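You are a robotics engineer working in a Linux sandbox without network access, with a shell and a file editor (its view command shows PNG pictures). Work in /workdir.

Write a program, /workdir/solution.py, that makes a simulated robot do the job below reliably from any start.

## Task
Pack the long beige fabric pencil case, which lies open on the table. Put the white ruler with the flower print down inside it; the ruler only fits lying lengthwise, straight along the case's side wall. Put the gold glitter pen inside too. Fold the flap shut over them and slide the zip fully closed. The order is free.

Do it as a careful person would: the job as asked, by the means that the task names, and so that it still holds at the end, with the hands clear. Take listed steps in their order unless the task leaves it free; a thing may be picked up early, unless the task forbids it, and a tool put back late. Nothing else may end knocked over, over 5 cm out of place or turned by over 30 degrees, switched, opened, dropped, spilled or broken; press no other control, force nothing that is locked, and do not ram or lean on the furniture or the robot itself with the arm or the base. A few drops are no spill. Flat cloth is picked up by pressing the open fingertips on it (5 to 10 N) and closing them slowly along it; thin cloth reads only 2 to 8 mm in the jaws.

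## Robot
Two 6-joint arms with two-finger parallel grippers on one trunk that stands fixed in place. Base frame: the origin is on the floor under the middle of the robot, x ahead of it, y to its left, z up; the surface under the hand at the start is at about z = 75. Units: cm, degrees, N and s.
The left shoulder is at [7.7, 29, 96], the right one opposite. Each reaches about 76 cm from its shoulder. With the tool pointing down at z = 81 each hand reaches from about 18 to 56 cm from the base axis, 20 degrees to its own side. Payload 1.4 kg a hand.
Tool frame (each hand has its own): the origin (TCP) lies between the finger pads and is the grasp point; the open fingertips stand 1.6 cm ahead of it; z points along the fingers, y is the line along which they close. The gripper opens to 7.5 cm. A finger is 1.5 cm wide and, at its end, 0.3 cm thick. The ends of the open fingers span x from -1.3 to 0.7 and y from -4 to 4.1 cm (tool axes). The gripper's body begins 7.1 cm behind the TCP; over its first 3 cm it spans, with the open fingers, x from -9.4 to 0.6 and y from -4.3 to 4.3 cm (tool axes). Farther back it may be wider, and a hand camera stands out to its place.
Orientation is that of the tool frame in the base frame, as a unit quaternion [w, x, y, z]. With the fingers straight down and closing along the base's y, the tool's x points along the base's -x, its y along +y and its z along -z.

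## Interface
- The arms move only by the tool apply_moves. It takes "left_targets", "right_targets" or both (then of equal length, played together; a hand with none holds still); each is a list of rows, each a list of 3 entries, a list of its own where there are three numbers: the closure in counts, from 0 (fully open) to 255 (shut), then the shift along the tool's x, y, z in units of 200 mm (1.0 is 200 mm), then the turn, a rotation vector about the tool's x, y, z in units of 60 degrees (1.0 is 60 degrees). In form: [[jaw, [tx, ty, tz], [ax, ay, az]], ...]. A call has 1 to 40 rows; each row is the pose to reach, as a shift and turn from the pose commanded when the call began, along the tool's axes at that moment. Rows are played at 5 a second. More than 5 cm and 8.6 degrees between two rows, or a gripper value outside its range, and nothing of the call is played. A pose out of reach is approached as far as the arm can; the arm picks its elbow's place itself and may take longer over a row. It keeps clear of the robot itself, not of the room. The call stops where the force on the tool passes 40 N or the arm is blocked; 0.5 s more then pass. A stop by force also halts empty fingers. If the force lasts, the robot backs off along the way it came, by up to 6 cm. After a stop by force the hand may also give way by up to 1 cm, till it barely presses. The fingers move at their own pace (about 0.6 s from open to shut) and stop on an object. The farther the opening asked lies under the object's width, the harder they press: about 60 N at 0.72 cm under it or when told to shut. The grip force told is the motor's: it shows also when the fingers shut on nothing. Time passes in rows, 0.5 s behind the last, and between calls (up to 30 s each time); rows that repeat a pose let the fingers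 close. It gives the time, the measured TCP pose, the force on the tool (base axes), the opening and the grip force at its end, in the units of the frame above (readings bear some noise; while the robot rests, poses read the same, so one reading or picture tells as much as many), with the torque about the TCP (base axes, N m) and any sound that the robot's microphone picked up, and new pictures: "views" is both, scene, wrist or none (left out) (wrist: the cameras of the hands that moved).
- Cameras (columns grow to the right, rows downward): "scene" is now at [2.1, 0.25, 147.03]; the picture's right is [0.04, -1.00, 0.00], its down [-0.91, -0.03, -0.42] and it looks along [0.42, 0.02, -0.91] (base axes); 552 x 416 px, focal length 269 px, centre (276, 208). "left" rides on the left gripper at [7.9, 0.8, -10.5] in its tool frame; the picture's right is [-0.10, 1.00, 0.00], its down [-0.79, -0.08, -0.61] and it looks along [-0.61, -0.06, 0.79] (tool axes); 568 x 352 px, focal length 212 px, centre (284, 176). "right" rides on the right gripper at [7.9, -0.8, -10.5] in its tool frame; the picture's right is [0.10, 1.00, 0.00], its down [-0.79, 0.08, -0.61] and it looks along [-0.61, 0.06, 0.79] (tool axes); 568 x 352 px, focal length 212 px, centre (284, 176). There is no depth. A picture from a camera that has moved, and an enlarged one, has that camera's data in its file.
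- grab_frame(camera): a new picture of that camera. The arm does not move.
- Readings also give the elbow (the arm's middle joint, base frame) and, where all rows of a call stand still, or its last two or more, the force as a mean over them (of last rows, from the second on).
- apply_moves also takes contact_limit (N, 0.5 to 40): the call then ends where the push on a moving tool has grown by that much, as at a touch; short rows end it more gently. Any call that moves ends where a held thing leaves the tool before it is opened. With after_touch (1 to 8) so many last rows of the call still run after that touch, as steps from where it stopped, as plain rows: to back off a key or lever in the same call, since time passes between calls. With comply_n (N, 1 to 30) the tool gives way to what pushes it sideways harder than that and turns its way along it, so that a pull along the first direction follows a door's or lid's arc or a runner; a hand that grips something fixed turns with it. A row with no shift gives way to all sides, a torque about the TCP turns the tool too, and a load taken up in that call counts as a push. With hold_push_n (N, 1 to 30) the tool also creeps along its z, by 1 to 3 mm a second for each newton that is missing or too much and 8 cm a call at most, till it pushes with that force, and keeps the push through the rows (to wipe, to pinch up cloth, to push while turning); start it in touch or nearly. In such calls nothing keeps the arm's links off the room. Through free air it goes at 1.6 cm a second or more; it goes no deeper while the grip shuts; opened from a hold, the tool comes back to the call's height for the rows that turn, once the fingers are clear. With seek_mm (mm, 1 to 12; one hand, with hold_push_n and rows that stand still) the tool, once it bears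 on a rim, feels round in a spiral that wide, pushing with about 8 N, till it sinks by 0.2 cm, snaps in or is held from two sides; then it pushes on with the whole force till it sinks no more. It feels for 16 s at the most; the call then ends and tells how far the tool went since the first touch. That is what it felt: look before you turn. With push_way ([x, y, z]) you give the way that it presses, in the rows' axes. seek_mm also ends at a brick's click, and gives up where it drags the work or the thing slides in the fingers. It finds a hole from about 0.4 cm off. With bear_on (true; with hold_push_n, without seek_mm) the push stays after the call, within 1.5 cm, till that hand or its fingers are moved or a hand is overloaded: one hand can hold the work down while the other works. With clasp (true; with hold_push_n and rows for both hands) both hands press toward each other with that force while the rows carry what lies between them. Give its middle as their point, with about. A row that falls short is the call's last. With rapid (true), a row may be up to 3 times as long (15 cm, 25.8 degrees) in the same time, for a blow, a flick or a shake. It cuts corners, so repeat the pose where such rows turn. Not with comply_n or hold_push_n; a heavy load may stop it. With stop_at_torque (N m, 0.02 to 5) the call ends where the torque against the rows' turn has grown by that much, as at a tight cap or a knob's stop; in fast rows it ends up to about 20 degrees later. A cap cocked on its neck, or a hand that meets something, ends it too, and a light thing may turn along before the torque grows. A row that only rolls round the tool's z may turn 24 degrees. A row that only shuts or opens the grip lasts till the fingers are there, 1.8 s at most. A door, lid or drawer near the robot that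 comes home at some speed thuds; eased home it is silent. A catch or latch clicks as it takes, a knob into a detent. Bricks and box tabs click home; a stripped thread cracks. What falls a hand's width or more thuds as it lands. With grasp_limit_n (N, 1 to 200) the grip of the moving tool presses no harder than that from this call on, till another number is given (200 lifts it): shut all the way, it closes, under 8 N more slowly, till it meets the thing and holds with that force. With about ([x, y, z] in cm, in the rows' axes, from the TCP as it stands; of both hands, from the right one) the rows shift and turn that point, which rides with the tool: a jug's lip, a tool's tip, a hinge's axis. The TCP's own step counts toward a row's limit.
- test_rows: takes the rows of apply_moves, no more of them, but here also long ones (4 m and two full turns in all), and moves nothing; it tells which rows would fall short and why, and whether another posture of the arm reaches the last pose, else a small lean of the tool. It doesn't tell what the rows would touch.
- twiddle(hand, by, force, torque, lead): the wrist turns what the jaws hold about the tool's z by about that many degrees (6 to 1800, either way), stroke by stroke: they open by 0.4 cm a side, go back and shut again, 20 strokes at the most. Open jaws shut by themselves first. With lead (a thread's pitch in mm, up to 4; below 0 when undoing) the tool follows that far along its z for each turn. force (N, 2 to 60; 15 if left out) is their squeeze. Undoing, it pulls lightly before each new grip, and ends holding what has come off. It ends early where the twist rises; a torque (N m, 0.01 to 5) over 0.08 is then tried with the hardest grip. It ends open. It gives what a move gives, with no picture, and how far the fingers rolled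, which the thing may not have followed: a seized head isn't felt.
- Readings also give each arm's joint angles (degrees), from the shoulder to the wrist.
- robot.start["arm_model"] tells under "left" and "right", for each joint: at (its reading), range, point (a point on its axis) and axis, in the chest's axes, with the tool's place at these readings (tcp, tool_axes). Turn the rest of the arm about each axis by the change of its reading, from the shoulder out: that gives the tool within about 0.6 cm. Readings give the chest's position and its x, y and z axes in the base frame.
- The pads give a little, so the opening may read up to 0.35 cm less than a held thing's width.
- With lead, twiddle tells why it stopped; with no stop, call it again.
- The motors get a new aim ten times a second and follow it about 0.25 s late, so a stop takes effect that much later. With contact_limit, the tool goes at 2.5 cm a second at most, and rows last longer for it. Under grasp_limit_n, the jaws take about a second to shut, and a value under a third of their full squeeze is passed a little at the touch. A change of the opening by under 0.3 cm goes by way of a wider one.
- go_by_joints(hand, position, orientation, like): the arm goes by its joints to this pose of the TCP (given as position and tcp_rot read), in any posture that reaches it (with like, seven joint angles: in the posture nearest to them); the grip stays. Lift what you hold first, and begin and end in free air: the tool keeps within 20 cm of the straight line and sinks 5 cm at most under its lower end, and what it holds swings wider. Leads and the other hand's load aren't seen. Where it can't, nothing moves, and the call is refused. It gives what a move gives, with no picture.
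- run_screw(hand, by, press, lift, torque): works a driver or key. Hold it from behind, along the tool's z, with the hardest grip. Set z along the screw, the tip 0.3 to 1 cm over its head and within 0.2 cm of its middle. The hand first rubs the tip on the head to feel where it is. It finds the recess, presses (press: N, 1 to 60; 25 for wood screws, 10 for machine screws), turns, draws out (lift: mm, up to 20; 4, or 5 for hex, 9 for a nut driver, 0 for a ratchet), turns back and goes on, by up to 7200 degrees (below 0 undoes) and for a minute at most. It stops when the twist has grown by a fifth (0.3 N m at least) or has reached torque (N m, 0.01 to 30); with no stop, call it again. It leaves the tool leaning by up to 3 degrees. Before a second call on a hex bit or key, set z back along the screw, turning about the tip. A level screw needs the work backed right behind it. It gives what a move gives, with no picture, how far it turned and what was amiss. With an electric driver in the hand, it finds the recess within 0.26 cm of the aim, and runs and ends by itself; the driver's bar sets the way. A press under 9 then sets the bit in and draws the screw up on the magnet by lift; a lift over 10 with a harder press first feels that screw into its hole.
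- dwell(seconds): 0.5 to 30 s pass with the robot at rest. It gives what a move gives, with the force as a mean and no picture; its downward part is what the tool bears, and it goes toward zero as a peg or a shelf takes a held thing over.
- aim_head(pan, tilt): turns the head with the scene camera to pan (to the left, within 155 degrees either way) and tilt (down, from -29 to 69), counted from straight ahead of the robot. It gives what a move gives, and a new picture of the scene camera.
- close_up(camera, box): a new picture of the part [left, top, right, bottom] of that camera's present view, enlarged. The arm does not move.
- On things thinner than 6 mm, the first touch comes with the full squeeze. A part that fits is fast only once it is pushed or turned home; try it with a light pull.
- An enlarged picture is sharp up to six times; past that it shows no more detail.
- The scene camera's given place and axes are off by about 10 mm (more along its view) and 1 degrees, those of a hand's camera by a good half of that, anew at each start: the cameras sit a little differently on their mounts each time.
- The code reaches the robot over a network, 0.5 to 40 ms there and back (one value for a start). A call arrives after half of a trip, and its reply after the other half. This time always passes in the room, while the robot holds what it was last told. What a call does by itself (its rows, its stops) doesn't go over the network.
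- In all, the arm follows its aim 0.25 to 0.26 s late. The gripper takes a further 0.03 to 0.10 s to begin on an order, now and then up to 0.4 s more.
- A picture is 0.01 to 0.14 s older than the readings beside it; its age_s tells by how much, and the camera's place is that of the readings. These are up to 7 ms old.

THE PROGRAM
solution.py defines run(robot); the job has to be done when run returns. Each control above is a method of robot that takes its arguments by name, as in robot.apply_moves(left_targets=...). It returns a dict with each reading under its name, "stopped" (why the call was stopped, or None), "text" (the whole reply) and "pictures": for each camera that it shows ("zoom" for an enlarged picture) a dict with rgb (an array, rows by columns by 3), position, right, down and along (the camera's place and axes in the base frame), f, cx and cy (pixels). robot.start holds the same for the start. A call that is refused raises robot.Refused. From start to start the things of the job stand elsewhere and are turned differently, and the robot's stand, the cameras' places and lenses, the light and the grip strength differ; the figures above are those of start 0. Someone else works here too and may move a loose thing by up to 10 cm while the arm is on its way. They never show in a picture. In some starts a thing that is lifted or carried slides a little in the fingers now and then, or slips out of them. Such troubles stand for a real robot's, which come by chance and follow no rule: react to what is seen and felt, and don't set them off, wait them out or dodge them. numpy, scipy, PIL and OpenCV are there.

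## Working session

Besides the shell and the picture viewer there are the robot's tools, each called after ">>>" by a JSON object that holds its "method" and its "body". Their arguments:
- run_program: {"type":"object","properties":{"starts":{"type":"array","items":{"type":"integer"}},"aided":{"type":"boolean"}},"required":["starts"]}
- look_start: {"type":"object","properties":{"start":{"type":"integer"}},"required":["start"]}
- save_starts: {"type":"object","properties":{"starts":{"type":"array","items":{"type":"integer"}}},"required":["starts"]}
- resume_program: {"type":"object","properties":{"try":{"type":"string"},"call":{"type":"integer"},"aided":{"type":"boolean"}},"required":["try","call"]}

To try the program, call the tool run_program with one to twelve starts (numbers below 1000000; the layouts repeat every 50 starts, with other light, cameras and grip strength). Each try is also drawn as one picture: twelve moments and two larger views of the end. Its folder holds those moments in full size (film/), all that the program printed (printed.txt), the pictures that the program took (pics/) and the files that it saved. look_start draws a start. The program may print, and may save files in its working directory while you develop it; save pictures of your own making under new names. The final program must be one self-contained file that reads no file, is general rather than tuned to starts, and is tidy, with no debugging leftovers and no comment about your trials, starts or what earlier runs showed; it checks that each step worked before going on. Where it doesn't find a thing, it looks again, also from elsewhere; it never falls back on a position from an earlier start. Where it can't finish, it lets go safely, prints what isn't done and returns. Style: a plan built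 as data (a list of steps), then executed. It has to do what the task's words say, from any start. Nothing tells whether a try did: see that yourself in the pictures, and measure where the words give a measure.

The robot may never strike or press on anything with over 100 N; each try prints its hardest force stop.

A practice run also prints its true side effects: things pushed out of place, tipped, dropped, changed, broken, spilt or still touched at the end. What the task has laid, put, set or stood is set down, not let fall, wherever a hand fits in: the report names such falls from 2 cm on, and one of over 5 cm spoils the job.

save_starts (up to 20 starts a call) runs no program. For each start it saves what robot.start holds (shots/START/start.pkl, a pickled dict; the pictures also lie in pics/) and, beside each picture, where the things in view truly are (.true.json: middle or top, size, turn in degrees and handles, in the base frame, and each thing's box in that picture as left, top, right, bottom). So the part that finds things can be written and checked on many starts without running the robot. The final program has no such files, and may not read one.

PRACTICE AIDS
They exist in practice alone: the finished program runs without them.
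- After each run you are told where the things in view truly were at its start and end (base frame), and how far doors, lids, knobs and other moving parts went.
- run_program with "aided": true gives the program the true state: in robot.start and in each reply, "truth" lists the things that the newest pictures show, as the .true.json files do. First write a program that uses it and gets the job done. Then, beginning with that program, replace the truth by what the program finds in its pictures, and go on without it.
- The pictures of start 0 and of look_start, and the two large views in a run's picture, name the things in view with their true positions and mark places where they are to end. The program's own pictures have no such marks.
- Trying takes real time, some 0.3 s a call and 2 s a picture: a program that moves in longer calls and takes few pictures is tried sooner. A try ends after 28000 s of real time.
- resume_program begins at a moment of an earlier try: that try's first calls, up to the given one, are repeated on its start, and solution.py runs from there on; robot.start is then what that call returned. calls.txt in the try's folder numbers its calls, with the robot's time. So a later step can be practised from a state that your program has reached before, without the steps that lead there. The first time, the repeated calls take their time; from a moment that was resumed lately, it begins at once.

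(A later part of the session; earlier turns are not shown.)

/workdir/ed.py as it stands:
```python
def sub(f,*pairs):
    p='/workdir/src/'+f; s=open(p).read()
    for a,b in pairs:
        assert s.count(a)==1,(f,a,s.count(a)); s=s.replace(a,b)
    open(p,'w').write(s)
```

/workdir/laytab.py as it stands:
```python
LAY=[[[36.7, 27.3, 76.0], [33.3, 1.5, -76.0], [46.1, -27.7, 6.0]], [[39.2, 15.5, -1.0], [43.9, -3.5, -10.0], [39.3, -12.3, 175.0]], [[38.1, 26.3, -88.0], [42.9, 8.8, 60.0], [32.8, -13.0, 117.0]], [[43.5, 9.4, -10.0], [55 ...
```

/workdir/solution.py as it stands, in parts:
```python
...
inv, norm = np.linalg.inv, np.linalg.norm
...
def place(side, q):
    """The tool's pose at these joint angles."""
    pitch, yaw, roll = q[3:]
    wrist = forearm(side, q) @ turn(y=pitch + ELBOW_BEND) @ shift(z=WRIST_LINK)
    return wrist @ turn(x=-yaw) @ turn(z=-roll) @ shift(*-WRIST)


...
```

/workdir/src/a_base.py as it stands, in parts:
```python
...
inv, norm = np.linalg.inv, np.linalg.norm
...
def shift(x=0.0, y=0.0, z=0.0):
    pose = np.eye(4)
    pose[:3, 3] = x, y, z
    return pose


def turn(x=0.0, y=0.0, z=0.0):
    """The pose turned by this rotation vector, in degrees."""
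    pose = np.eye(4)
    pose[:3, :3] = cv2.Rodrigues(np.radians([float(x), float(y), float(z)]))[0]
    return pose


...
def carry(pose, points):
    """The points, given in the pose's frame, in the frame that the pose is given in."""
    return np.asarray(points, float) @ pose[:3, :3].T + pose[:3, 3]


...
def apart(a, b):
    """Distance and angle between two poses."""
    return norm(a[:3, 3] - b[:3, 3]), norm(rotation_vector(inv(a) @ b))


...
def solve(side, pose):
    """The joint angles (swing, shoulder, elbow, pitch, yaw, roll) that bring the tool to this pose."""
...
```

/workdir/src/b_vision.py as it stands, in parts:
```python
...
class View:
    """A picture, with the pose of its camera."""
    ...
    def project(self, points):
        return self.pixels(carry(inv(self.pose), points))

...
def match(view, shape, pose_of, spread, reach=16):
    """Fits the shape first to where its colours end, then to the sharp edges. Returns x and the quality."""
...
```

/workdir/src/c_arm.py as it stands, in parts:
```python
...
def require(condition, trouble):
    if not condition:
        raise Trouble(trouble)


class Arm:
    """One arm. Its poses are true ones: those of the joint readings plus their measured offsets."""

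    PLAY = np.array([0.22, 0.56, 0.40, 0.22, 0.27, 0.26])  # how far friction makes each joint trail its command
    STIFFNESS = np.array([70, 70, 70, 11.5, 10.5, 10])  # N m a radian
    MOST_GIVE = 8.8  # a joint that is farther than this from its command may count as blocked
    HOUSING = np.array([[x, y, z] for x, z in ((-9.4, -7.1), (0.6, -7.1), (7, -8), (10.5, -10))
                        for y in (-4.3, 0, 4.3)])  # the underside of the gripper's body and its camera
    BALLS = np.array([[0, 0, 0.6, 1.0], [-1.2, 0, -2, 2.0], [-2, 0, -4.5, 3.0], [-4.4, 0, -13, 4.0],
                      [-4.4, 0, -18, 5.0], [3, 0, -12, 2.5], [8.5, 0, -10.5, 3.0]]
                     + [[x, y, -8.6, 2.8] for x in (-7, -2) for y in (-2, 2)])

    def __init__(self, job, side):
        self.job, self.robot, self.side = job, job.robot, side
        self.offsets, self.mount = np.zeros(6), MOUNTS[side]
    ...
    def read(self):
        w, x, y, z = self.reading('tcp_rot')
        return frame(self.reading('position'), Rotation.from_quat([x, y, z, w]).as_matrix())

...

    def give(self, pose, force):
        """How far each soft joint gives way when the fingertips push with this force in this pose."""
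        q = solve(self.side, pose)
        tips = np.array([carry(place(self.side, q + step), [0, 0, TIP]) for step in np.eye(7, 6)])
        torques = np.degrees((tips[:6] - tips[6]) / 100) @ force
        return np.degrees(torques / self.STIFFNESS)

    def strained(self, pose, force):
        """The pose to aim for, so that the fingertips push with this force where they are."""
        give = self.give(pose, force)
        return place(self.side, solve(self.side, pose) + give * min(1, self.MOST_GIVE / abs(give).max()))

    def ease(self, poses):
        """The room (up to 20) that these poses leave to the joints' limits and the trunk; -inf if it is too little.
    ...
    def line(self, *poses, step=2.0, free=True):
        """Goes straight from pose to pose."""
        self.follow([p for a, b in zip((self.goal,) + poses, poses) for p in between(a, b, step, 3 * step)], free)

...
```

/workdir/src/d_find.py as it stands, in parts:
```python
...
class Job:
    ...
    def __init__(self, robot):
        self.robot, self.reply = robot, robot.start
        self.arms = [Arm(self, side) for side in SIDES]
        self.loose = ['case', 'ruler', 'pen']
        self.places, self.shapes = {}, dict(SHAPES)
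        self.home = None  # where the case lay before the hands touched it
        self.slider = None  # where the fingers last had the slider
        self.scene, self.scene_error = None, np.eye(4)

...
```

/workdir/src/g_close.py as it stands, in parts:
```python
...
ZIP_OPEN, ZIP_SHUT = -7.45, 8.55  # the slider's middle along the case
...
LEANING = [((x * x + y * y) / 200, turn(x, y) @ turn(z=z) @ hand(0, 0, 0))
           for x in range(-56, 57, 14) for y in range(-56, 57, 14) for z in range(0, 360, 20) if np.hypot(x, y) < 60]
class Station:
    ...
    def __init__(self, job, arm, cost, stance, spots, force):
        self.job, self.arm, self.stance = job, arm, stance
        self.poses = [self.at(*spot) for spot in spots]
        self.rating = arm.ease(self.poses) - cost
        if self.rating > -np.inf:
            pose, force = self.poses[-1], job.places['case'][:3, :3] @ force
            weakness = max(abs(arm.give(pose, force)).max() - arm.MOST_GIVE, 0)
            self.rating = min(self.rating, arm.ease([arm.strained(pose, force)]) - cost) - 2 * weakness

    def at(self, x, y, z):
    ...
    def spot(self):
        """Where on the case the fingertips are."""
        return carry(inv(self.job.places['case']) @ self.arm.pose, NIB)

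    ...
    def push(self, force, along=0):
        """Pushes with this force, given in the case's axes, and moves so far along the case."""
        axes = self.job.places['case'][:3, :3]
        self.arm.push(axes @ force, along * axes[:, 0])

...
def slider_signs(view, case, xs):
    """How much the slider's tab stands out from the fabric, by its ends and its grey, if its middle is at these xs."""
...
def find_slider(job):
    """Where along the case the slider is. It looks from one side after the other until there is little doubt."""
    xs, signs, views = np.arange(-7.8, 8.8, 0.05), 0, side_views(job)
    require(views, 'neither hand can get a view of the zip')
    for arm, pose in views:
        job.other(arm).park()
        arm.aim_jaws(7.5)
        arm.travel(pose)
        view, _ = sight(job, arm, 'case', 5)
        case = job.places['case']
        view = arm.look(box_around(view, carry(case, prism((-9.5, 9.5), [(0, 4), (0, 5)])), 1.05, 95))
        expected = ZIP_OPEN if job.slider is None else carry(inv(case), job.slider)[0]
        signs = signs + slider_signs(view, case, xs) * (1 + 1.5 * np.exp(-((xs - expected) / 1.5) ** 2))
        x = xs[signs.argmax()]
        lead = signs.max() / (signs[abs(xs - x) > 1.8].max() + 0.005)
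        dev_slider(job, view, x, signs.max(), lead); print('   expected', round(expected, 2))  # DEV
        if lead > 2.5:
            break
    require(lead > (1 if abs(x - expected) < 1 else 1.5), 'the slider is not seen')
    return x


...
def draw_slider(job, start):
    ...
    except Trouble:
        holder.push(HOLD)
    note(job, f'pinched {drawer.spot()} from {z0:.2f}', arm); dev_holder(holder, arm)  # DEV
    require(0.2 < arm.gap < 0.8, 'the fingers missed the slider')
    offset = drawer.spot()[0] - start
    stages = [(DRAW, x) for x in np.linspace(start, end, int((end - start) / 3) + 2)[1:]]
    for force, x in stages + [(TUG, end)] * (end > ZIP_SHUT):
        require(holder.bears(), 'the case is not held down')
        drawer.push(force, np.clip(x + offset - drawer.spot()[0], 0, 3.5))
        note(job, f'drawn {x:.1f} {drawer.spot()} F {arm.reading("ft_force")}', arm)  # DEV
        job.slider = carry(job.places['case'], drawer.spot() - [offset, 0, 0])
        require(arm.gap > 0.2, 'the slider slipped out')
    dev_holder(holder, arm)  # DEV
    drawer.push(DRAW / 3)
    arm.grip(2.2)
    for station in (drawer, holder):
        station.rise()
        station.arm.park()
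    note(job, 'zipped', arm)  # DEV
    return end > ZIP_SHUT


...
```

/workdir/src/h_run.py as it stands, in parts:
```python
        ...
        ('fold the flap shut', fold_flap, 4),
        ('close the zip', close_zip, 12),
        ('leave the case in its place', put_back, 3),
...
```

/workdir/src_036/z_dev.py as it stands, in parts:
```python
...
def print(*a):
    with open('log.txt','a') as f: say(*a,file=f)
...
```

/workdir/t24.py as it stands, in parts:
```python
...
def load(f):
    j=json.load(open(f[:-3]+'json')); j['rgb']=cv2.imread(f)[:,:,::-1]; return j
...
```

```bash
cd /workdir && cat > t46.py <<'E'
import numpy as np, solution as S, glob, re, pickle
np.set_printoptions(precision=1,suppress=True,linewidth=170)
class A(S.Arm):
    def __init__(s,side): s.side=side
def desc(st):
    z=-st[:3,2]; return np.array([np.degrees(np.arctan2(z[0],z[2])),np.degrees(np.arctan2(z[1],z[2])),np.degrees(np.arctan2(st[1,0],st[0,0]))])
D=np.array([desc(st) for _,st in S.LEANING])
from laytab import LAY
rows=[]
for f in sorted(glob.glob('runs/04[012]*/log.txt')):
    k=int(f.split('start')[1].split('/')[0])%50; c=LAY[k][1]; C=S.shift(c[0],c[1],75)@S.turn(z=c[2])
    L=open(f).read().split('\n')
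    for i,l in enumerate(L):
        m=re.match(r'stretch \S+ \S+ hold (\S+) room \S+ (\w+) .*holder (\S+) \[lean (\S+) (\S+) cam (\S+)\]',l)
        if m:
            side='left' if m[2]=='right' else 'right'
            d=(D-[float(m[j]) for j in (4,5,6)]+180)%360-180; st=S.LEANING[np.linalg.norm(d,axis=1).argmin()][1]
            pose=C@S.shift(float(m[1]),0,3.5)@st; a=A(side); g=a.give(pose,np.array([0,0,-13.])); p=a.strained(pose,np.array([0,0,-13.]))
            rows.append((abs(g).max(),f[5:17],'BLOCKED' if 'blocked' in L[i+2] else '',g,np.round(S.apart(pose,p),1),S.solve(side,pose)))
for r in sorted(rows,key=lambda r:-r[0])[:28]: print(*r[1:])
E
python t46.py
```

```text
041_start420  [-0.   6.6  4.2 14.   0.4  2.7] [10.4 16.2] [  55.3   56.5   91.5  -22.2  -16.7 -101.7]
041_start420  [ 0.   6.2  4.  13.8 -1.6  2.7] [ 9.8 15.5] [ 36.9  52.2 101.7 -29.9  -1.6 -91.1]
040_start386 BLOCKED [ 0.   5.2  3.2 13.7 -2.3  2.8] [ 8.2 14.3] [ 35.   43.3 128.1 -50.6   6.  -81.4]
041_start470  [ 0.   6.1  3.8 12.5 -3.4  2.8] [10.1 15.7] [ 32.5  54.4  97.  -28.1  13.9 -75. ]
041_start436  [ 0.   5.1  3.3 11.1 -4.5  2.5] [ 9.1 15.5] [ 31.4  41.4 119.4 -29.2  16.7 -82. ]
041_start486  [ 0.   5.1  3.3 11.1 -4.5  2.5] [ 9.1 15.5] [ 31.4  41.4 119.4 -29.2  16.7 -82. ]
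040_start370 BLOCKED [ 0.   6.5  3.9 10.8  4.8 -2.7] [11.5 17. ] [ 64.5  63.   76.6 -11.8 -24.1  72.5]
041_start470  [ 0.   6.5  3.9 10.8  4.8 -2.7] [11.5 17. ] [ 64.5  63.   76.6 -11.8 -24.1  72.5]
042_start520 BLOCKED [ 0.   6.5  3.9 10.8  4.8 -2.7] [11.5 17. ] [ 64.5  63.   76.6 -11.8 -24.1  72.5]
042_start570 BLOCKED [ 0.   6.5  3.9 10.8  4.8 -2.7] [11.5 17. ] [ 64.5  63.   76.6 -11.8 -24.1  72.5]
040_start370 BLOCKED [ 0.   6.5  4.1 10.7  3.   2.3] [12.  18.6] [  59.2   59.3   72.9   12.1  -28.2 -124.9]
041_start425  [  0.    4.7   2.3   0.1 -10.6   2.5] [ 6.3 10. ] [ 19.8  58.8  76.5  31.6  49.2 -30.8]
041_start428  [  0.    4.9   2.5   1.5 -10.4   2.8] [ 6.9 10.6] [ 21.   60.   76.7  21.   54.8 -20.7]
040_start392  [  0.    4.    1.6  -3.9 -10.2   2.5] [5.3 8.9] [10.8 56.9 79.9 47.9 50.3 -7.6]
040_start395  [ 0.   4.4  1.9 -2.9 10.1 -2.5] [5.9 9. ] [-31.3  62.5  67.2  50.3 -50.5   6.3]
040_start396  [  0.    5.8   3.1   2.7 -10.    2.7] [ 8.9 12.3] [ 24.6  80.7  34.4  38.4  51.3 -32.6]
040_start392  [  0.    4.    2.   -0.1 -10.    2.2] [5.4 9.8] [ 11.   44.8 100.9  23.2  43.2 -34.4]
042_start549  [ 0.   3.3  1.6 -0.3  9.9 -1.9] [4.6 9.4] [-10.6  35.7 118.8  16.9 -41.3  42.8]
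040_start351  [ 0.   5.   2.7  3.1 -9.8  2.7] [ 7.6 12. ] [ 11.4  57.4  82.8  11.3  50.5 -35.1]
042_start549  [ 0.   3.6  1.9  1.8 -9.8  1.9] [ 5.3 10.5] [ 18.1  35.3 120.5   7.8  39.2 -54.9]
041_start428  [ 0.   3.3  1.7  0.7  9.5 -2.1] [4.7 9.8] [-23.3  32.5 123.8  10.3 -40.2  40.2]
042_start508  [ 0.   4.1  2.2  2.4  9.5 -1.9] [ 6.2 11.4] [-29.7  41.5 108.3  11.7 -38.4  58.2]
040_start357  [ 0.   5.4  2.9  3.6  9.5 -2.5] [ 8.6 13.1] [-28.6  61.8  72.   19.2 -44.4  49.8]
040_start392  [ 0.   3.7  2.   1.2  9.5 -2.1] [ 5.5 10.4] [-36.7  38.1 113.2  13.4 -39.6  43.3]
040_start351  [ 0.   4.2  2.2  1.4  9.4 -2.1] [ 6.2 10.9] [-28.3  45.1  99.5  19.7 -39.5  43.9]
040_start355  [ 0.   4.2  1.9 -2.8  9.4 -2.1] [5.8 9.1] [-22.8  56.1  76.9  47.2 -42.   19.7]
041_start425  [ 0.   3.1  1.3 -3.7  9.1 -2.1] [4.5 9. ] [-21.1  40.2 108.2  35.1 -41.9  14.8]
041_start443  [ 0.   5.   2.8  3.5 -9.   2.2] [ 8.2 13.3] [ 18.7  51.9  87.3  16.1  38.  -48.4]
```

```bash
cd /workdir && sed -n 1,110p src/b_vision.py; cat t24.py | head -30
```

```text
from a_base import *
from scipy.ndimage import gaussian_filter


# ---------------------------------------- fitting shapes to pictures

class View:
    """A picture, with the pose of its camera."""

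    def __init__(self, picture, pose=None):
        self.rgb = picture['rgb'].astype(np.float32)
        self.f, self.centre = picture['f'], np.array([picture['cx'], picture['cy']]) - 0.5
        axes = np.array([picture['right'], picture['down'], picture['along']]).T
        self.pose = frame(picture['position'], Rotation.from_matrix(axes).as_matrix()) if pose is None else pose
        self.soft = cv2.GaussianBlur(self.rgb, (0, 0), 0.7)
        self.clear = np.ones(self.rgb.shape[:2], np.uint8)

    def pixels(self, points):
        """Where points given in the camera's frame show."""
        return points[..., :2] / np.maximum(points[..., 2:], 0.5) * self.f + self.centre

    def project(self, points):
        return self.pixels(carry(inv(self.pose), points))

    def hide(self, points, margin=4):
        """Marks what this convex body covers as not to be used."""
        hull = cv2.convexHull(self.project(points).round().astype(np.int32))
        cv2.fillConvexPoly(self.clear, hull, 0)
        cv2.polylines(self.clear, [hull], True, 0, 2 * margin)

    def hide_balls(self, balls):
        for middle, radius in zip(carry(inv(self.pose), balls[:, :3]), balls[:, 3]):
            if middle[2] > radius:
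                size = int(self.f * radius / middle[2])
                cv2.circle(self.clear, self.pixels(middle).astype(int).tolist(), size, 0, -1)

    def sees(self, pixels):
        return sample(self.clear, pixels, cv2.INTER_NEAREST, cv2.BORDER_CONSTANT) > 0

    def likeness(self, shape, pose):
        """How much more each pixel's colour belongs inside the shape's silhouette than around it, from 0 to 1."""
        inside = np.zeros_like(self.clear)
        for body in shape:
            cv2.fillConvexPoly(inside, cv2.convexHull(self.pixels(carry(pose, body)).round().astype(np.int32)), 1)
        depth = cv2.distanceTransform(inside, cv2.DIST_L2, 3) - cv2.distanceTransform(1 - inside, cv2.DIST_L2, 3)
        red, green, blue = np.log(self.soft + 12).transpose(2, 0, 1)
        colour = np.ravel_multi_index(np.int32([(red + green + blue) * 8 / 3 - 20, (red - blue) * 25 + 14,
                                                (red + blue - 2 * green) * 12 + 6]), (25, 40, 12), mode='clip')
        shares = []
        for zone in (depth > min(2, depth.max() / 3), (depth < -4) & (depth > -28)):
            counts = np.bincount(colour[zone & (self.clear > 0)], minlength=12000).reshape(25, 40, 12)
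            shares.append(gaussian_filter(counts / max(counts.sum(), 1), 1.0).ravel() + 2e-5)
        return cv2.GaussianBlur(np.float32(shares[0] / sum(shares))[colour], (0, 0), 0.8)


def slope(image, pixels, normals, width=1.0):
    """How much the image rises over the width against the normals."""
    along, half = normals[..., ::-1] * [1.5, -1.5], width / 2 * normals
    spots = (pixels - along, pixels, pixels + along)
    return sum(sample(image, spot - half) - sample(image, spot + half) for spot in spots) / 3


def sample(image, pixels, how=cv2.INTER_LINEAR, border=cv2.BORDER_REPLICATE):
    grid = np.float32(pixels).reshape(len(pixels), -1, 2)
    return cv2.remap(image, grid, None, how, borderMode=border).reshape(np.shape(pixels)[:-1] + image.shape[2:])


def along_chain(view, pose, chain, spacing):
    """Points on a chain of corners, and the normals to its right in the picture."""
    chain = np.asarray(chain, float)
    lengths = np.r_[0, np.cumsum(norm(np.diff(chain, axis=0), axis=1))]
    marks = np.arange(spacing / 2, lengths[-1], spacing)
    points, ahead = (np.stack([np.interp(marks + d, lengths, c) for c in chain.T], 1) for d in (0, 0.01))
    way = view.pixels(carry(pose, ahead)) - view.pixels(carry(pose, points))
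    return points, way[:, ::-1] * [1, -1] / np.maximum(norm(way, axis=1, keepdims=True), 1e-9)


def outline(view, pose, bodies, spacing=0.3):
    """Points on the silhouette of convex bodies, with the outward normals in the picture."""
    corners = [np.float32(view.pixels(carry(pose, body))) for body in bodies]
    orders = [cv2.convexHull(c, returnPoints=False).ravel() for c in corners]
    points, normals = [], []
    for k, (body, order) in enumerate(zip(bodies, orders)):
        p, n = along_chain(view, pose, body[np.r_[order, order[0]]], spacing)
        keep = np.ones(len(p), bool)
        for j in set(range(len(bodies))) - {k}:
            hull = corners[j][orders[j]]
            keep &= [cv2.pointPolygonTest(hull, tuple(u), True) < -1 for u in view.pixels(carry(pose, p)) + 3 * n]
        points.append(p[keep])
        normals.append(n[keep])
    return np.vstack(points), np.vstack(normals)


def fit(view, edges, strength, pose_of, spread, reaches, x=None):
    """Moves a model onto the picture's edges, searching as far as the reaches (pixels), one after the other.

    pose_of(x) is the model's pose in the camera's frame, with x about zero within spread. edges(pose) gives
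    points on its edges with their normals, and strength(pixels, normals) rates an edge there from 0 to 1.
    Returns x, whose last entry is how far the edges bleed outward, and the share of the points that lie on one.
    """
    spread = np.r_[spread, 0.6]
    x = np.zeros(len(spread)) if x is None else x
    for reach in reaches:
        pose, steps = pose_of(x[:-1]), np.arange(-reach - 0.5, reach + 0.6, 0.5)
        points, normals = edges(pose)
        base = view.pixels(carry(pose, points)) + x[-1] * normals
        seen = view.sees(base)
        if seen.sum() < 12:
            return x, 0.0
        points, normals = points[seen], normals[seen]
from dat import *
from b_vision import *
import json
def load(f):
    j=json.load(open(f[:-3]+'json')); j['rgb']=cv2.imread(f)[:,:,::-1]; return j
def draw(view,shape,pose,col=(0,255,0),im=None):
    rel=inv(view.pose)@pose; P,n=outline(view,rel,shape,.4); u=view.pixels(carry(rel,P)); im=view.rgb.astype(np.uint8).copy() if im is None else im
    for p,k in zip(u,n): cv2.line(im,tuple((p*16).astype(int)),tuple(((p+k*2.5)*16).astype(int)),col,1,cv2.LINE_AA,4)
    return im
if __name__=='__main__':
    d='/workdir/runs/029_start182/pics/'; v=View(load(d+'004_scene.png'))
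    c=sorted([p for yy in (-30,0,30) for p in rough_places(v,OPEN_CASE,shift(42,yy,75),(20,15),np.arange(0,360,6),3,.3)],key=lambda p:-p[0])[:3]
    ims=[]
    for k,(s,g) in enumerate(c):
        z=View(load(d+f'00{5+k}_zoom.png')); q,p=refine(z,OPEN_CASE,g,[1,1,.01,.01,.01,4]); print(s,g[:2,3],np.degrees(np.arctan2(g[1,0],g[0,0])),q,p[:2,3])
        ims.append(draw(z,OPEN_CASE,p,im=draw(z,OPEN_CASE,g,(255,0,0)))[60:340])
        if k==0: ims.append((z.likeness(OPEN_CASE,inv(z.pose)@g)*255).astype(np.uint8)[60:340])
    sheet(ims,2)
```

```bash
cd /workdir && cat > t47.py <<'E'
import numpy as np, solution as S, glob, pickle, cv2, sys
import matplotlib; matplotlib.use('Agg')
E
python - <<'E'
import numpy as np, solution as S, glob, pickle, cv2
L=[e for e in pickle.load(open('runs/042_start520/log.pkl','rb')) if e['kind']=='slider']
xs=np.arange(-7.8,8.8,0.05); ims=[]
for e in L[:8]:
    v=S.View(dict(rgb=e['rgb'],f=e['f'],cx=e['centre'][0]+.5,cy=e['centre'][1]+.5,right=[1,0,0],down=[0,1,0],along=[0,0,1],position=[0,0,0]),e['cam'])
    s=S.slider_signs(v,e['pose'],xs); t=8.55-e['zip']
    from scipy.signal import find_peaks
    pk=sorted(find_peaks(np.r_[0,s,0])[0]-1,key=lambda k:-s[k])[:3]
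    print(round(t,2),[(round(xs[k],2),round(s[k],3)) for k in pk], round(s[abs(xs-t)<.5].max(),3))
    im=e['rgb'][:,:,::-1].copy()
    for x,c in ((t,(0,255,0)),(e['x'],(0,0,255))):
        p=v.project(S.carry(e['pose'],[[x,0,6],[x,0,5.3]])).astype(int); cv2.line(im,tuple(p[0].tolist()),tuple(p[1].tolist()),c,2)
    ims.append(im)
cv2.imwrite('m.png',np.vstack([np.hstack(ims[2:4]),np.hstack(ims[4:6])]))
E
```

```text
-7.45 [(np.float64(-7.15), np.float64(0.042)), (np.float64(-5.95), np.float64(0.033)), (np.float64(-5.45), np.float64(0.017))] 0.042
-7.45 [(np.float64(-5.95), np.float64(0.04)), (np.float64(-7.25), np.float64(0.039)), (np.float64(-7.6), np.float64(0.022))] 0.039
-5.64 [(np.float64(-5.5), np.float64(0.021)), (np.float64(-7.5), np.float64(0.02)), (np.float64(-4.2), np.float64(0.017))] 0.021
-5.64 [(np.float64(-5.35), np.float64(0.029)), (np.float64(-3.85), np.float64(0.02)), (np.float64(-6.95), np.float64(0.015))] 0.029
-5.64 [(np.float64(-5.4), np.float64(0.045)), (np.float64(-6.85), np.float64(0.039)), (np.float64(-4.1), np.float64(0.028))] 0.045
-5.64 [(np.float64(-4.2), np.float64(0.023)), (np.float64(-5.5), np.float64(0.018)), (np.float64(-6.55), np.float64(0.018))] 0.018
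-5.64 [(np.float64(-5.35), np.float64(0.029)), (np.float64(-3.9), np.float64(0.019)), (np.float64(-7.3), np.float64(0.016))] 0.029
-5.64 [(np.float64(-5.3), np.float64(0.021)), (np.float64(-7.7), np.float64(0.019)), (np.float64(-6.75), np.float64(0.019))] 0.021
```

View /workdir/m.png

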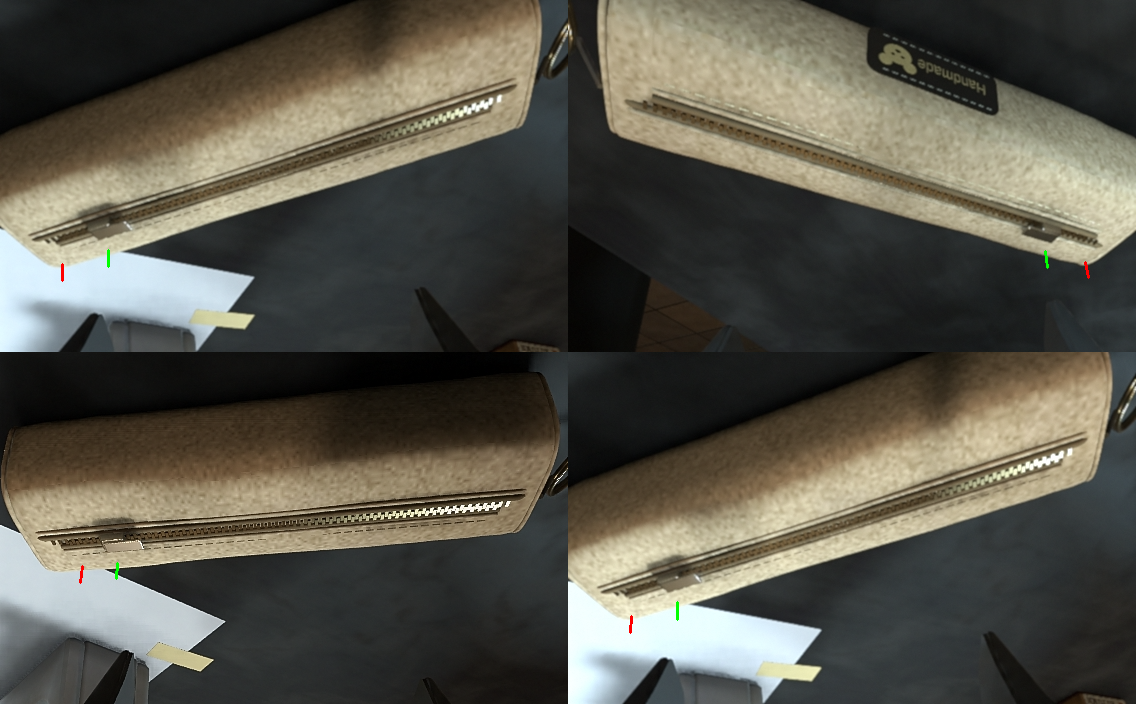

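```bash
cd /workdir && python - <<'E'
from ed import sub
sub('c_arm.py',
('''    MOST_GIVE = 8.8  # a joint that is farther than this from its command may count as blocked
''','''    MOST_GIVE, MOST_TILT = 8.8, 15.0  # a joint, or the tool, that is farther from its command may count as blocked
'''),
('''    def give(self, pose, force):
        """How far each soft joint gives way when the fingertips push with this force in this pose."""
''','''    def give(self, pose, force):
        """How far each soft joint gives way when the fingertips push so, and how many times the limit that is."""
'''),
('''        torques = np.degrees((tips[:6] - tips[6]) / 100) @ force
        return np.degrees(torques / self.STIFFNESS)
''','''        torques = np.degrees((tips[:6] - tips[6]) / 100) @ force
        give = np.degrees(torques / self.STIFFNESS)
        return give, max(abs(give).max() / self.MOST_GIVE, abs(give[1:4].sum()) / self.MOST_TILT, 1)
'''),
('''        give = self.give(pose, force)
        return place(self.side, solve(self.side, pose) + give * min(1, self.MOST_GIVE / abs(give).max()))
''','''        give, excess = self.give(pose, force)
        return place(self.side, solve(self.side, pose) + give / excess)
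'''))
sub('g_close.py',
('''            weakness = max(abs(arm.give(pose, force)).max() - arm.MOST_GIVE, 0)
            self.rating = min(self.rating, arm.ease([arm.strained(pose, force)]) - cost) - 2 * weakness
''','''            _, excess = arm.give(pose, force)
            self.rating = min(self.rating, arm.ease([arm.strained(pose, force)]) - cost) - 18 * (excess - 1)
'''),
('''        expected = ZIP_OPEN if job.slider is None else carry(inv(case), job.slider)[0]
        signs = signs + slider_signs(view, case, xs) * (1 + 1.5 * np.exp(-((xs - expected) / 1.5) ** 2))
''','''        expected = [ZIP_OPEN] if job.slider is None else carry(inv(case), job.slider)[:, 0]
        surprise = abs(xs - np.clip(xs, min(expected), max(expected)))
        signs = signs + slider_signs(view, case, xs) * (1 + 1.5 * np.exp(-(surprise / 1.5) ** 2))
'''),
("print('   expected', round(expected, 2))","print('   expected', np.round(expected, 2))"),
('''    require(lead > (1 if abs(x - expected) < 1 else 1.5), 'the slider is not seen')
''','''    require(lead > (1 if surprise[signs.argmax()] < 1 else 1.5), 'the slider is not seen')
'''),
('''        drawer.push(force, np.clip(x + offset - drawer.spot()[0], 0, 3.5))
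''','''        slider = drawer.spot() - [offset, 0, 0]
        step = np.clip(x - slider[0], 0, 3.5)
        job.slider = carry(job.places['case'], [slider, slider + [step, 0, 0]])
        drawer.push(force, step)
'''),
('''        job.slider = carry(job.places['case'], drawer.spot() - [offset, 0, 0])
        require(arm.gap > 0.2, 'the slider slipped out')
''','''        require(arm.gap > 0.2, 'the slider slipped out')
        job.slider = carry(job.places['case'], [drawer.spot() - [offset, 0, 0]])
'''))
sub('d_find.py',("self.slider = None  # where the fingers last had the slider","self.slider = None  # points between which the fingers last had the slider"))
sub('h_run.py',("close_zip, 12)","close_zip, 16)"))
E
grep -n "\.give(" src/*.py; python build.py final && awk 'length>120' solution.py; python -m pyflakes solution.py 2>/dev/null; python build.py
```

```text
src/c_arm.py:76:        give, excess = self.give(pose, force)
src/g_close.py:25:            _, excess = arm.give(pose, force)
```

>>> {"method": "run_program", "body": {"starts": [620,670,536,591,503,530,547,527], "aided": true}}

```text
start 620: the program ran to its end; ended at 470 s after 352 calls; force stops 0; side effects: none; picture: runs/043_start620/film.png
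truly, at the start (base frame, cm): floral ruler middle [48.3, 28.2, 75.1], turned 105.0 degrees; pencil case top [47.6, 15.6, 75.3], turned 125.0 degrees; glitter pen middle [42.3, -17.8, 75.6], turned -12.0 degrees; pencil case flap middle [50.2, 17.4, 78.9], turned to 110.0 degrees (shut 0.0, open 110.0); pencil case middle [47.6, 15.6, 77.0], turned 125.0 degrees; key ring middle [41.5, 24.8, 76.9], turned to -0.2 degrees (shut -5.0, open 110.0); zebra bookmark middle [63.3, -12.2, 76.5], turned -90.0 degrees; bird bookmark middle [65.2, -6.6, 76.5], turned -90.0 degrees
truly, at the end (base frame, cm): pencil case top [47.3, 16.0, 75.3], turned 126.0 degrees; pencil case flap middle [48.3, 16.7, 78.7], turned to 0.0 degrees (shut 0.0, open 110.0); pencil case zip middle [42.3, 22.8, 79.5], slid to 0.0 (shut 0.0, open 16.0); key ring middle [41.1, 25.1, 76.8], turned to -0.8 degrees (shut -5.0, open 110.0); rubber stamp middle [60.0, 49.0, 78.9], turned -90.0 degrees; stapler arm middle [60.5, 63.8, 79.1], turned to -0.0 degrees (shut 0.0, open 9.0)
truly, parts that move: pencil case flap turns from 0 (shut) to 110 (open) degrees: 110 at the start, -0 to 110 on the way, 0 at the end; key ring turns from -5 (shut) to 110 (open) degrees: -0.2 at the start, -0.8 to 3.3 on the way, -0.8 at the end; pencil case zip slides from 0 (shut) to 160 (open) mm: 160 at the start, -0 to 160 on the way, 0 at the end; pen button slides from 0 (shut) to 4 (open) mm: -0 at the start, -0 to -0 on the way, -0 at the end; stapler arm turns from 0 (shut) to 9 (open) degrees: -0 at the start, -0 to -0 on the way, -0 at the end; letter scale tare button slides from 0 (shut) to 2 (open) mm: -0 at the start, -0 to -0 on the way, -0 at the end
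[102] pack_ruler: the left arm stopped short: stopped in row 9 (left hand): the held thing left the tool; the commande
[147] pack_ruler: the ruler is not seen in the hand

start 670: the program ran to its end; ended at 597 s after 437 calls; force stops 1, the hardest at 40 N; side effects: none; picture: runs/043_start670/film.png
truly, at the start (base frame, cm): floral ruler middle [48.3, 28.2, 75.1], turned 105.0 degrees; pencil case top [47.6, 15.6, 75.3], turned 125.0 degrees; glitter pen middle [42.3, -17.8, 75.6], turned -12.0 degrees; pencil case flap middle [50.2, 17.4, 78.9], turned to 110.0 degrees (shut 0.0, open 110.0); key ring middle [41.5, 24.8, 76.9], turned to -0.2 degrees (shut -5.0, open 110.0); pencil case middle [47.6, 15.6, 77.0], turned 125.0 degrees; rubber stamp middle [60.0, 49.0, 78.9], turned -90.0 degrees; zebra bookmark middle [63.3, -12.2, 76.5], turned -90.0 degrees; bird bookmark middle [65.2, -6.6, 76.5], turned -90.0 degrees
truly, at the end (base frame, cm): floral ruler middle [45.9, 15.1, 75.4], turned -135.0 degrees; pencil case top [46.3, 15.3, 75.3], turned 135.0 degrees; pencil case flap middle [47.2, 16.1, 78.7], turned to -0.0 degrees (shut 0.0, open 110.0); pencil case zip middle [40.3, 21.2, 79.5], slid to 0.0 (shut 0.0, open 16.0); key ring middle [38.6, 23.4, 77.0], turned to 3.0 degrees (shut -5.0, open 110.0); rubber stamp middle [60.0, 49.0, 78.9], turned -90.0 degrees; stapler arm middle [60.5, 63.8, 79.1], turned to -0.0 degrees (shut 0.0, open 9.0)
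truly, parts that move: pencil case flap turns from 0 (shut) to 110 (open) degrees: 110 at the start, -0 to 110 on the way, -0 at the end; key ring turns from -5 (shut) to 110 (open) degrees: -0.2 at the start, -0.2 to 10 on the way, 3 at the end; pencil case zip slides from 0 (shut) to 160 (open) mm: 160 at the start, -0 to 160 on the way, 0 at the end; pen button slides from 0 (shut) to 4 (open) mm: -0 at the start, -0 to -0 on the way, -0 at the end; letter scale tare button slides from 0 (shut) to 2 (open) mm: -0 at the start, -0 to -0 on the way, -0 at the end; stapler arm turns from 0 (shut) to 9 (open) degrees: -0 at the start, -0 to -0 on the way, -0 at the end
[185] pack_pen: the left arm stopped short: stopped in row 2 (left hand): the force on the tool passed its limit at 
[299] close_zip: the right arm stopped short: stopped in row 8 (right hand): the arm was blocked (hand on something o
[358] close_zip: the fingers missed the slider
[429] close_zip: the right arm stopped short: stopped in row 8 (right hand): the held thing left the tool; the comman

start 536: the program ran to its end; ended at 434 s after 304 calls; force stops 0; side effects: none; picture: runs/043_start536/film.png
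truly, at the start (base frame, cm): floral ruler middle [41.9, 24.0, 75.1], turned -30.0 degrees; pencil case top [51.7, 3.9, 75.3], turned 177.0 degrees; glitter pen middle [44.9, -9.1, 75.6], turned 109.0 degrees; pencil case flap middle [51.9, 7.1, 78.9], turned to 110.0 degrees (shut 0.0, open 110.0); key ring middle [40.6, 4.9, 76.9], turned to -0.2 degrees (shut -5.0, open 110.0); pencil case middle [51.7, 3.9, 77.0], turned 177.0 degrees
truly, at the end (base frame, cm): pencil case top [50.2, 4.2, 75.3], turned 177.0 degrees; pencil case flap middle [50.3, 5.4, 78.7], turned to -0.0 degrees (shut 0.0, open 110.0); pencil case zip middle [41.8, 4.6, 79.5], slid to 0.0 (shut 0.0, open 16.0)
truly, parts that move: pencil case flap turns from 0 (shut) to 110 (open) degrees: 110 at the start, -0 to 110 on the way, -0 at the end; key ring turns from -5 (shut) to 110 (open) degrees: -0.2 at the start, -5 to -0.2 on the way, -5 at the end; pencil case zip slides from 0 (shut) to 160 (open) mm: 160 at the start, -0 to 160 on the way, 0 at the end; pen button slides from 0 (shut) to 4 (open) mm: -0 at the start, -0 to -0 on the way, -0 at the end; letter scale tare button slides from 0 (shut) to 2 (open) mm: -0 at the start, -0 to -0 on the way, -0 at the end; stapler arm turns from 0 (shut) to 9 (open) degrees: -0 at the start, -0 to -0 on the way, -0 at the end
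[131] pack_ruler: the ruler does not go in

start 591: the program ran to its end; ended at 345 s after 248 calls; force stops 0; side effects: none; picture: runs/043_start591/film.png
truly, at the start (base frame, cm): floral ruler middle [37.5, 15.3, 75.1], turned -34.0 degrees; pencil case top [55.0, 5.0, 75.3], turned -90.0 degrees; glitter pen middle [45.6, -11.4, 75.6], turned 25.0 degrees; pencil case flap middle [51.8, 5.0, 78.9], turned to 110.0 degrees (shut 0.0, open 110.0); key ring middle [54.6, -6.1, 76.9], turned to -0.2 degrees (shut -5.0, open 110.0); pencil case middle [55.0, 5.0, 77.0], turned -90.0 degrees; zebra bookmark middle [68.3, -12.2, 76.5], turned -90.0 degrees; wrapped craft mat middle [68.1, -23.9, 75.1], turned -91.0 degrees
truly, at the end (base frame, cm): pencil case top [55.1, 4.3, 75.3], turned -88.0 degrees; pencil case flap middle [53.9, 4.2, 78.7], turned to -0.0 degrees (shut 0.0, open 110.0); pencil case zip middle [55.4, -4.2, 79.5], slid to 0.0 (shut 0.0, open 16.0)
truly, parts that move: pencil case flap turns from 0 (shut) to 110 (open) degrees: 110 at the start, -0 to 110 on the way, -0 at the end; key ring turns from -5 (shut) to 110 (open) degrees: -0.2 at the start, -3.8 to -0.2 on the way, -3.8 at the end; pencil case zip slides from 0 (shut) to 160 (open) mm: 160 at the start, -0 to 160 on the way, 0 at the end; pen button slides from 0 (shut) to 4 (open) mm: -0 at the start, -0 to -0 on the way, -0 at the end

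start 503: the program ran to its end; ended at 347 s after 240 calls; force stops 0; side effects: none; picture: runs/043_start503/film.png
truly, at the start (base frame, cm): floral ruler middle [43.5, 9.4, 75.1], turned -100.0 degrees; pencil case top [55.0, -5.0, 75.3], turned -90.0 degrees; glitter pen middle [47.1, -6.2, 75.6], turned 67.0 degrees; pencil case flap middle [51.8, -5.0, 78.9], turned to 110.0 degrees (shut 0.0, open 110.0); key ring middle [54.6, -16.1, 76.9], turned to -0.2 degrees (shut -5.0, open 110.0); pencil case middle [55.0, -5.0, 77.0], turned -90.0 degrees; rubber stamp middle [65.0, 39.0, 78.9], turned -90.0 degrees; stapler arm middle [65.5, 53.8, 79.1], turned to -0.0 degrees (shut 0.0, open 9.0); stapler middle [65.5, 54.0, 76.6], turned -84.0 degrees; zebra bookmark middle [68.3, -22.2, 76.5], turned -90.0 degrees
truly, at the end (base frame, cm): floral ruler middle [54.3, -5.0, 75.4], turned 180.0 degrees; pencil case top [54.8, -5.0, 75.3], turned -90.0 degrees; pencil case flap middle [53.6, -5.0, 78.7], turned to -0.0 degrees (shut 0.0, open 110.0); pencil case zip middle [54.9, -13.5, 79.5], slid to 0.0 (shut 0.0, open 16.0)
truly, parts that move: pencil case flap turns from 0 (shut) to 110 (open) degrees: 110 at the start, -0 to 110 on the way, -0 at the end; key ring turns from -5 (shut) to 110 (open) degrees: -0.2 at the start, -3.7 to -0.2 on the way, -3.7 at the end; stapler arm turns from 0 (shut) to 9 (open) degrees: -0 at the start, -0 to -0 on the way, -0 at the end; pencil case zip slides from 0 (shut) to 160 (open) mm: 160 at the start, -0 to 160 on the way, 0 at the end; pen button slides from 0 (shut) to 4 (open) mm: -0 at the start, -0 to -0 on the way, -0 at the end; letter scale tare button slides from 0 (shut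) to 2 (open) mm: -0 at the start, -0 to -0 on the way, -0 at the end

start 530: the program ran to its end; ended at 344 s after 248 calls; force stops 0; side effects: none; picture: runs/043_start530/film.png
truly, at the start (base frame, cm): floral ruler middle [53.0, 30.7, 75.1], turned -9.0 degrees; pencil case top [54.4, 12.3, 75.3], turned -147.0 degrees; glitter pen middle [45.8, -6.6, 75.6], turned 118.0 degrees; pencil case flap middle [52.7, 15.0, 78.9], turned to 110.0 degrees (shut 0.0, open 110.0); key ring middle [44.9, 6.5, 76.9], turned to -0.2 degrees (shut -5.0, open 110.0); pencil case middle [54.4, 12.3, 77.0], turned -147.0 degrees; rubber stamp middle [65.0, 49.0, 78.9], turned -90.0 degrees
truly, at the end (base frame, cm): floral ruler middle [53.1, 13.0, 75.4], turned 125.0 degrees; pencil case top [53.3, 12.5, 75.3], turned -145.0 degrees; pencil case flap middle [52.6, 13.5, 78.7], turned to -0.0 degrees (shut 0.0, open 110.0); pencil case zip middle [46.4, 7.6, 79.5], slid to 0.0 (shut 0.0, open 16.0)
truly, parts that move: pencil case flap turns from 0 (shut) to 110 (open) degrees: 110 at the start, -0 to 110 on the way, -0 at the end; key ring turns from -5 (shut) to 110 (open) degrees: -0.2 at the start, -4 to -0.2 on the way, -4 at the end; pencil case zip slides from 0 (shut) to 160 (open) mm: 160 at the start, -0 to 160 on the way, 0 at the end; pen button slides from 0 (shut) to 4 (open) mm: -0 at the start, -0 to -0 on the way, -0 at the end; letter scale tare button slides from 0 (shut) to 2 (open) mm: -0 at the start, -0 to -0 on the way, -0 at the end; stapler arm turns from 0 (shut) to 9 (open) degrees: -0 at the start, -0 to -0 on the way, -0 at the end

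start 547: the program ran to its end; ended at 452 s after 314 calls; force stops 0; side effects: none; picture: runs/043_start547/film.png
truly, at the start (base frame, cm): floral ruler middle [54.6, 22.5, 75.1], turned 158.0 degrees; pencil case top [43.7, -3.1, 75.3], turned 47.0 degrees; glitter pen middle [54.3, -26.7, 75.6], turned 74.0 degrees; pencil case flap middle [46.0, -5.3, 78.9], turned to 110.0 degrees (shut 0.0, open 110.0); pencil case zip middle [38.5, -8.7, 79.5], slid to 16.0 (shut 0.0, open 16.0); pencil case middle [43.7, -3.1, 77.0], turned 47.0 degrees; key ring middle [51.5, 4.8, 76.9], turned to -0.2 degrees (shut -5.0, open 110.0); rubber stamp middle [65.0, 44.0, 78.9], turned -90.0 degrees; stapler arm middle [65.5, 58.8, 79.1], turned to -0.0 degrees (shut 0.0, open 9.0); zebra bookmark middle [68.3, -17.2, 76.5], turned -90.0 degrees
truly, at the end (base frame, cm): floral ruler middle [43.4, -2.7, 75.4], turned 139.0 degrees; pencil case top [43.9, -3.0, 75.3], turned 49.0 degrees; pencil case flap middle [44.8, -3.8, 78.7], turned to -0.0 degrees (shut 0.0, open 110.0); pencil case zip middle [49.4, 3.4, 79.5], slid to 0.0 (shut 0.0, open 16.0)
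truly, parts that move: pencil case flap turns from 0 (shut) to 110 (open) degrees: 110 at the start, -0 to 110 on the way, -0 at the end; pencil case zip slides from 0 (shut) to 160 (open) mm: 160 at the start, -0 to 160 on the way, 0 at the end; key ring turns from -5 (shut) to 110 (open) degrees: -0.2 at the start, -3.7 to -0.2 on the way, -3.7 at the end; stapler arm turns from 0 (shut) to 9 (open) degrees: -0 at the start, -0 to -0 on the way, -0 at the end; pen button slides from 0 (shut) to 4 (open) mm: -0 at the start, -0 to -0 on the way, -0 at the end; letter scale tare button slides from 0 (shut) to 2 (open) mm: -0 at the start, -0 to -0 on the way, -0 at the end
[108] pack_ruler: the left arm stopped short: stopped in row 23 (left hand): the held thing left the tool; the command
[146] pack_ruler: the left arm stopped short: stopped in row 6 (left hand): the held thing left the tool; the commande

start 527: the program ran to its end; ended at 432 s after 308 calls; force stops 0; side effects: none; picture: runs/043_start527/film.png
truly, at the start (base frame, cm): floral ruler middle [39.9, 33.2, 75.1], turned -92.0 degrees; pencil case top [52.5, -5.5, 75.3], turned 89.0 degrees; glitter pen middle [39.0, 0.8, 75.6], turned -162.0 degrees; pencil case flap middle [55.7, -5.6, 78.9], turned to 110.0 degrees (shut 0.0, open 110.0); pencil case middle [52.5, -5.5, 77.0], turned 89.0 degrees; key ring middle [53.1, 5.6, 76.9], turned to -0.2 degrees (shut -5.0, open 110.0); zebra bookmark middle [63.3, -12.2, 76.5], turned -90.0 degrees; wrapped craft mat middle [63.1, -23.9, 75.1], turned -91.0 degrees; bird bookmark middle [65.2, -6.6, 76.5], turned -90.0 degrees; bear sticky note pack middle [62.6, -33.0, 75.2], turned -90.0 degrees; wrapped notebook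 middle [67.4, -10.1, 75.8], turned -90.0 degrees
truly, at the end (base frame, cm): floral ruler middle [51.7, -5.9, 75.4], turned 179.0 degrees; pencil case top [52.2, -5.5, 75.3], turned 89.0 degrees; pencil case flap middle [53.4, -5.6, 78.7], turned to -0.0 degrees (shut 0.0, open 110.0); pencil case zip middle [52.3, 2.9, 79.5], slid to 0.0 (shut 0.0, open 16.0)
truly, parts that move: pencil case flap turns from 0 (shut) to 110 (open) degrees: 110 at the start, -0 to 110 on the way, -0 at the end; key ring turns from -5 (shut) to 110 (open) degrees: -0.2 at the start, -4.2 to -0.2 on the way, -4.2 at the end; pencil case zip slides from 0 (shut) to 160 (open) mm: 160 at the start, -0 to 160 on the way, 0 at the end; pen button slides from 0 (shut) to 4 (open) mm: -0 at the start, -0 to -0 on the way, -0 at the end; stapler arm turns from 0 (shut) to 9 (open) degrees: -0 at the start, -0 to -0 on the way, -0 at the end
[103] pack_ruler: the left arm stopped short: stopped in row 7 (left hand): the held thing left the tool; the commande
[186] pack_pen: the pen has moved
```

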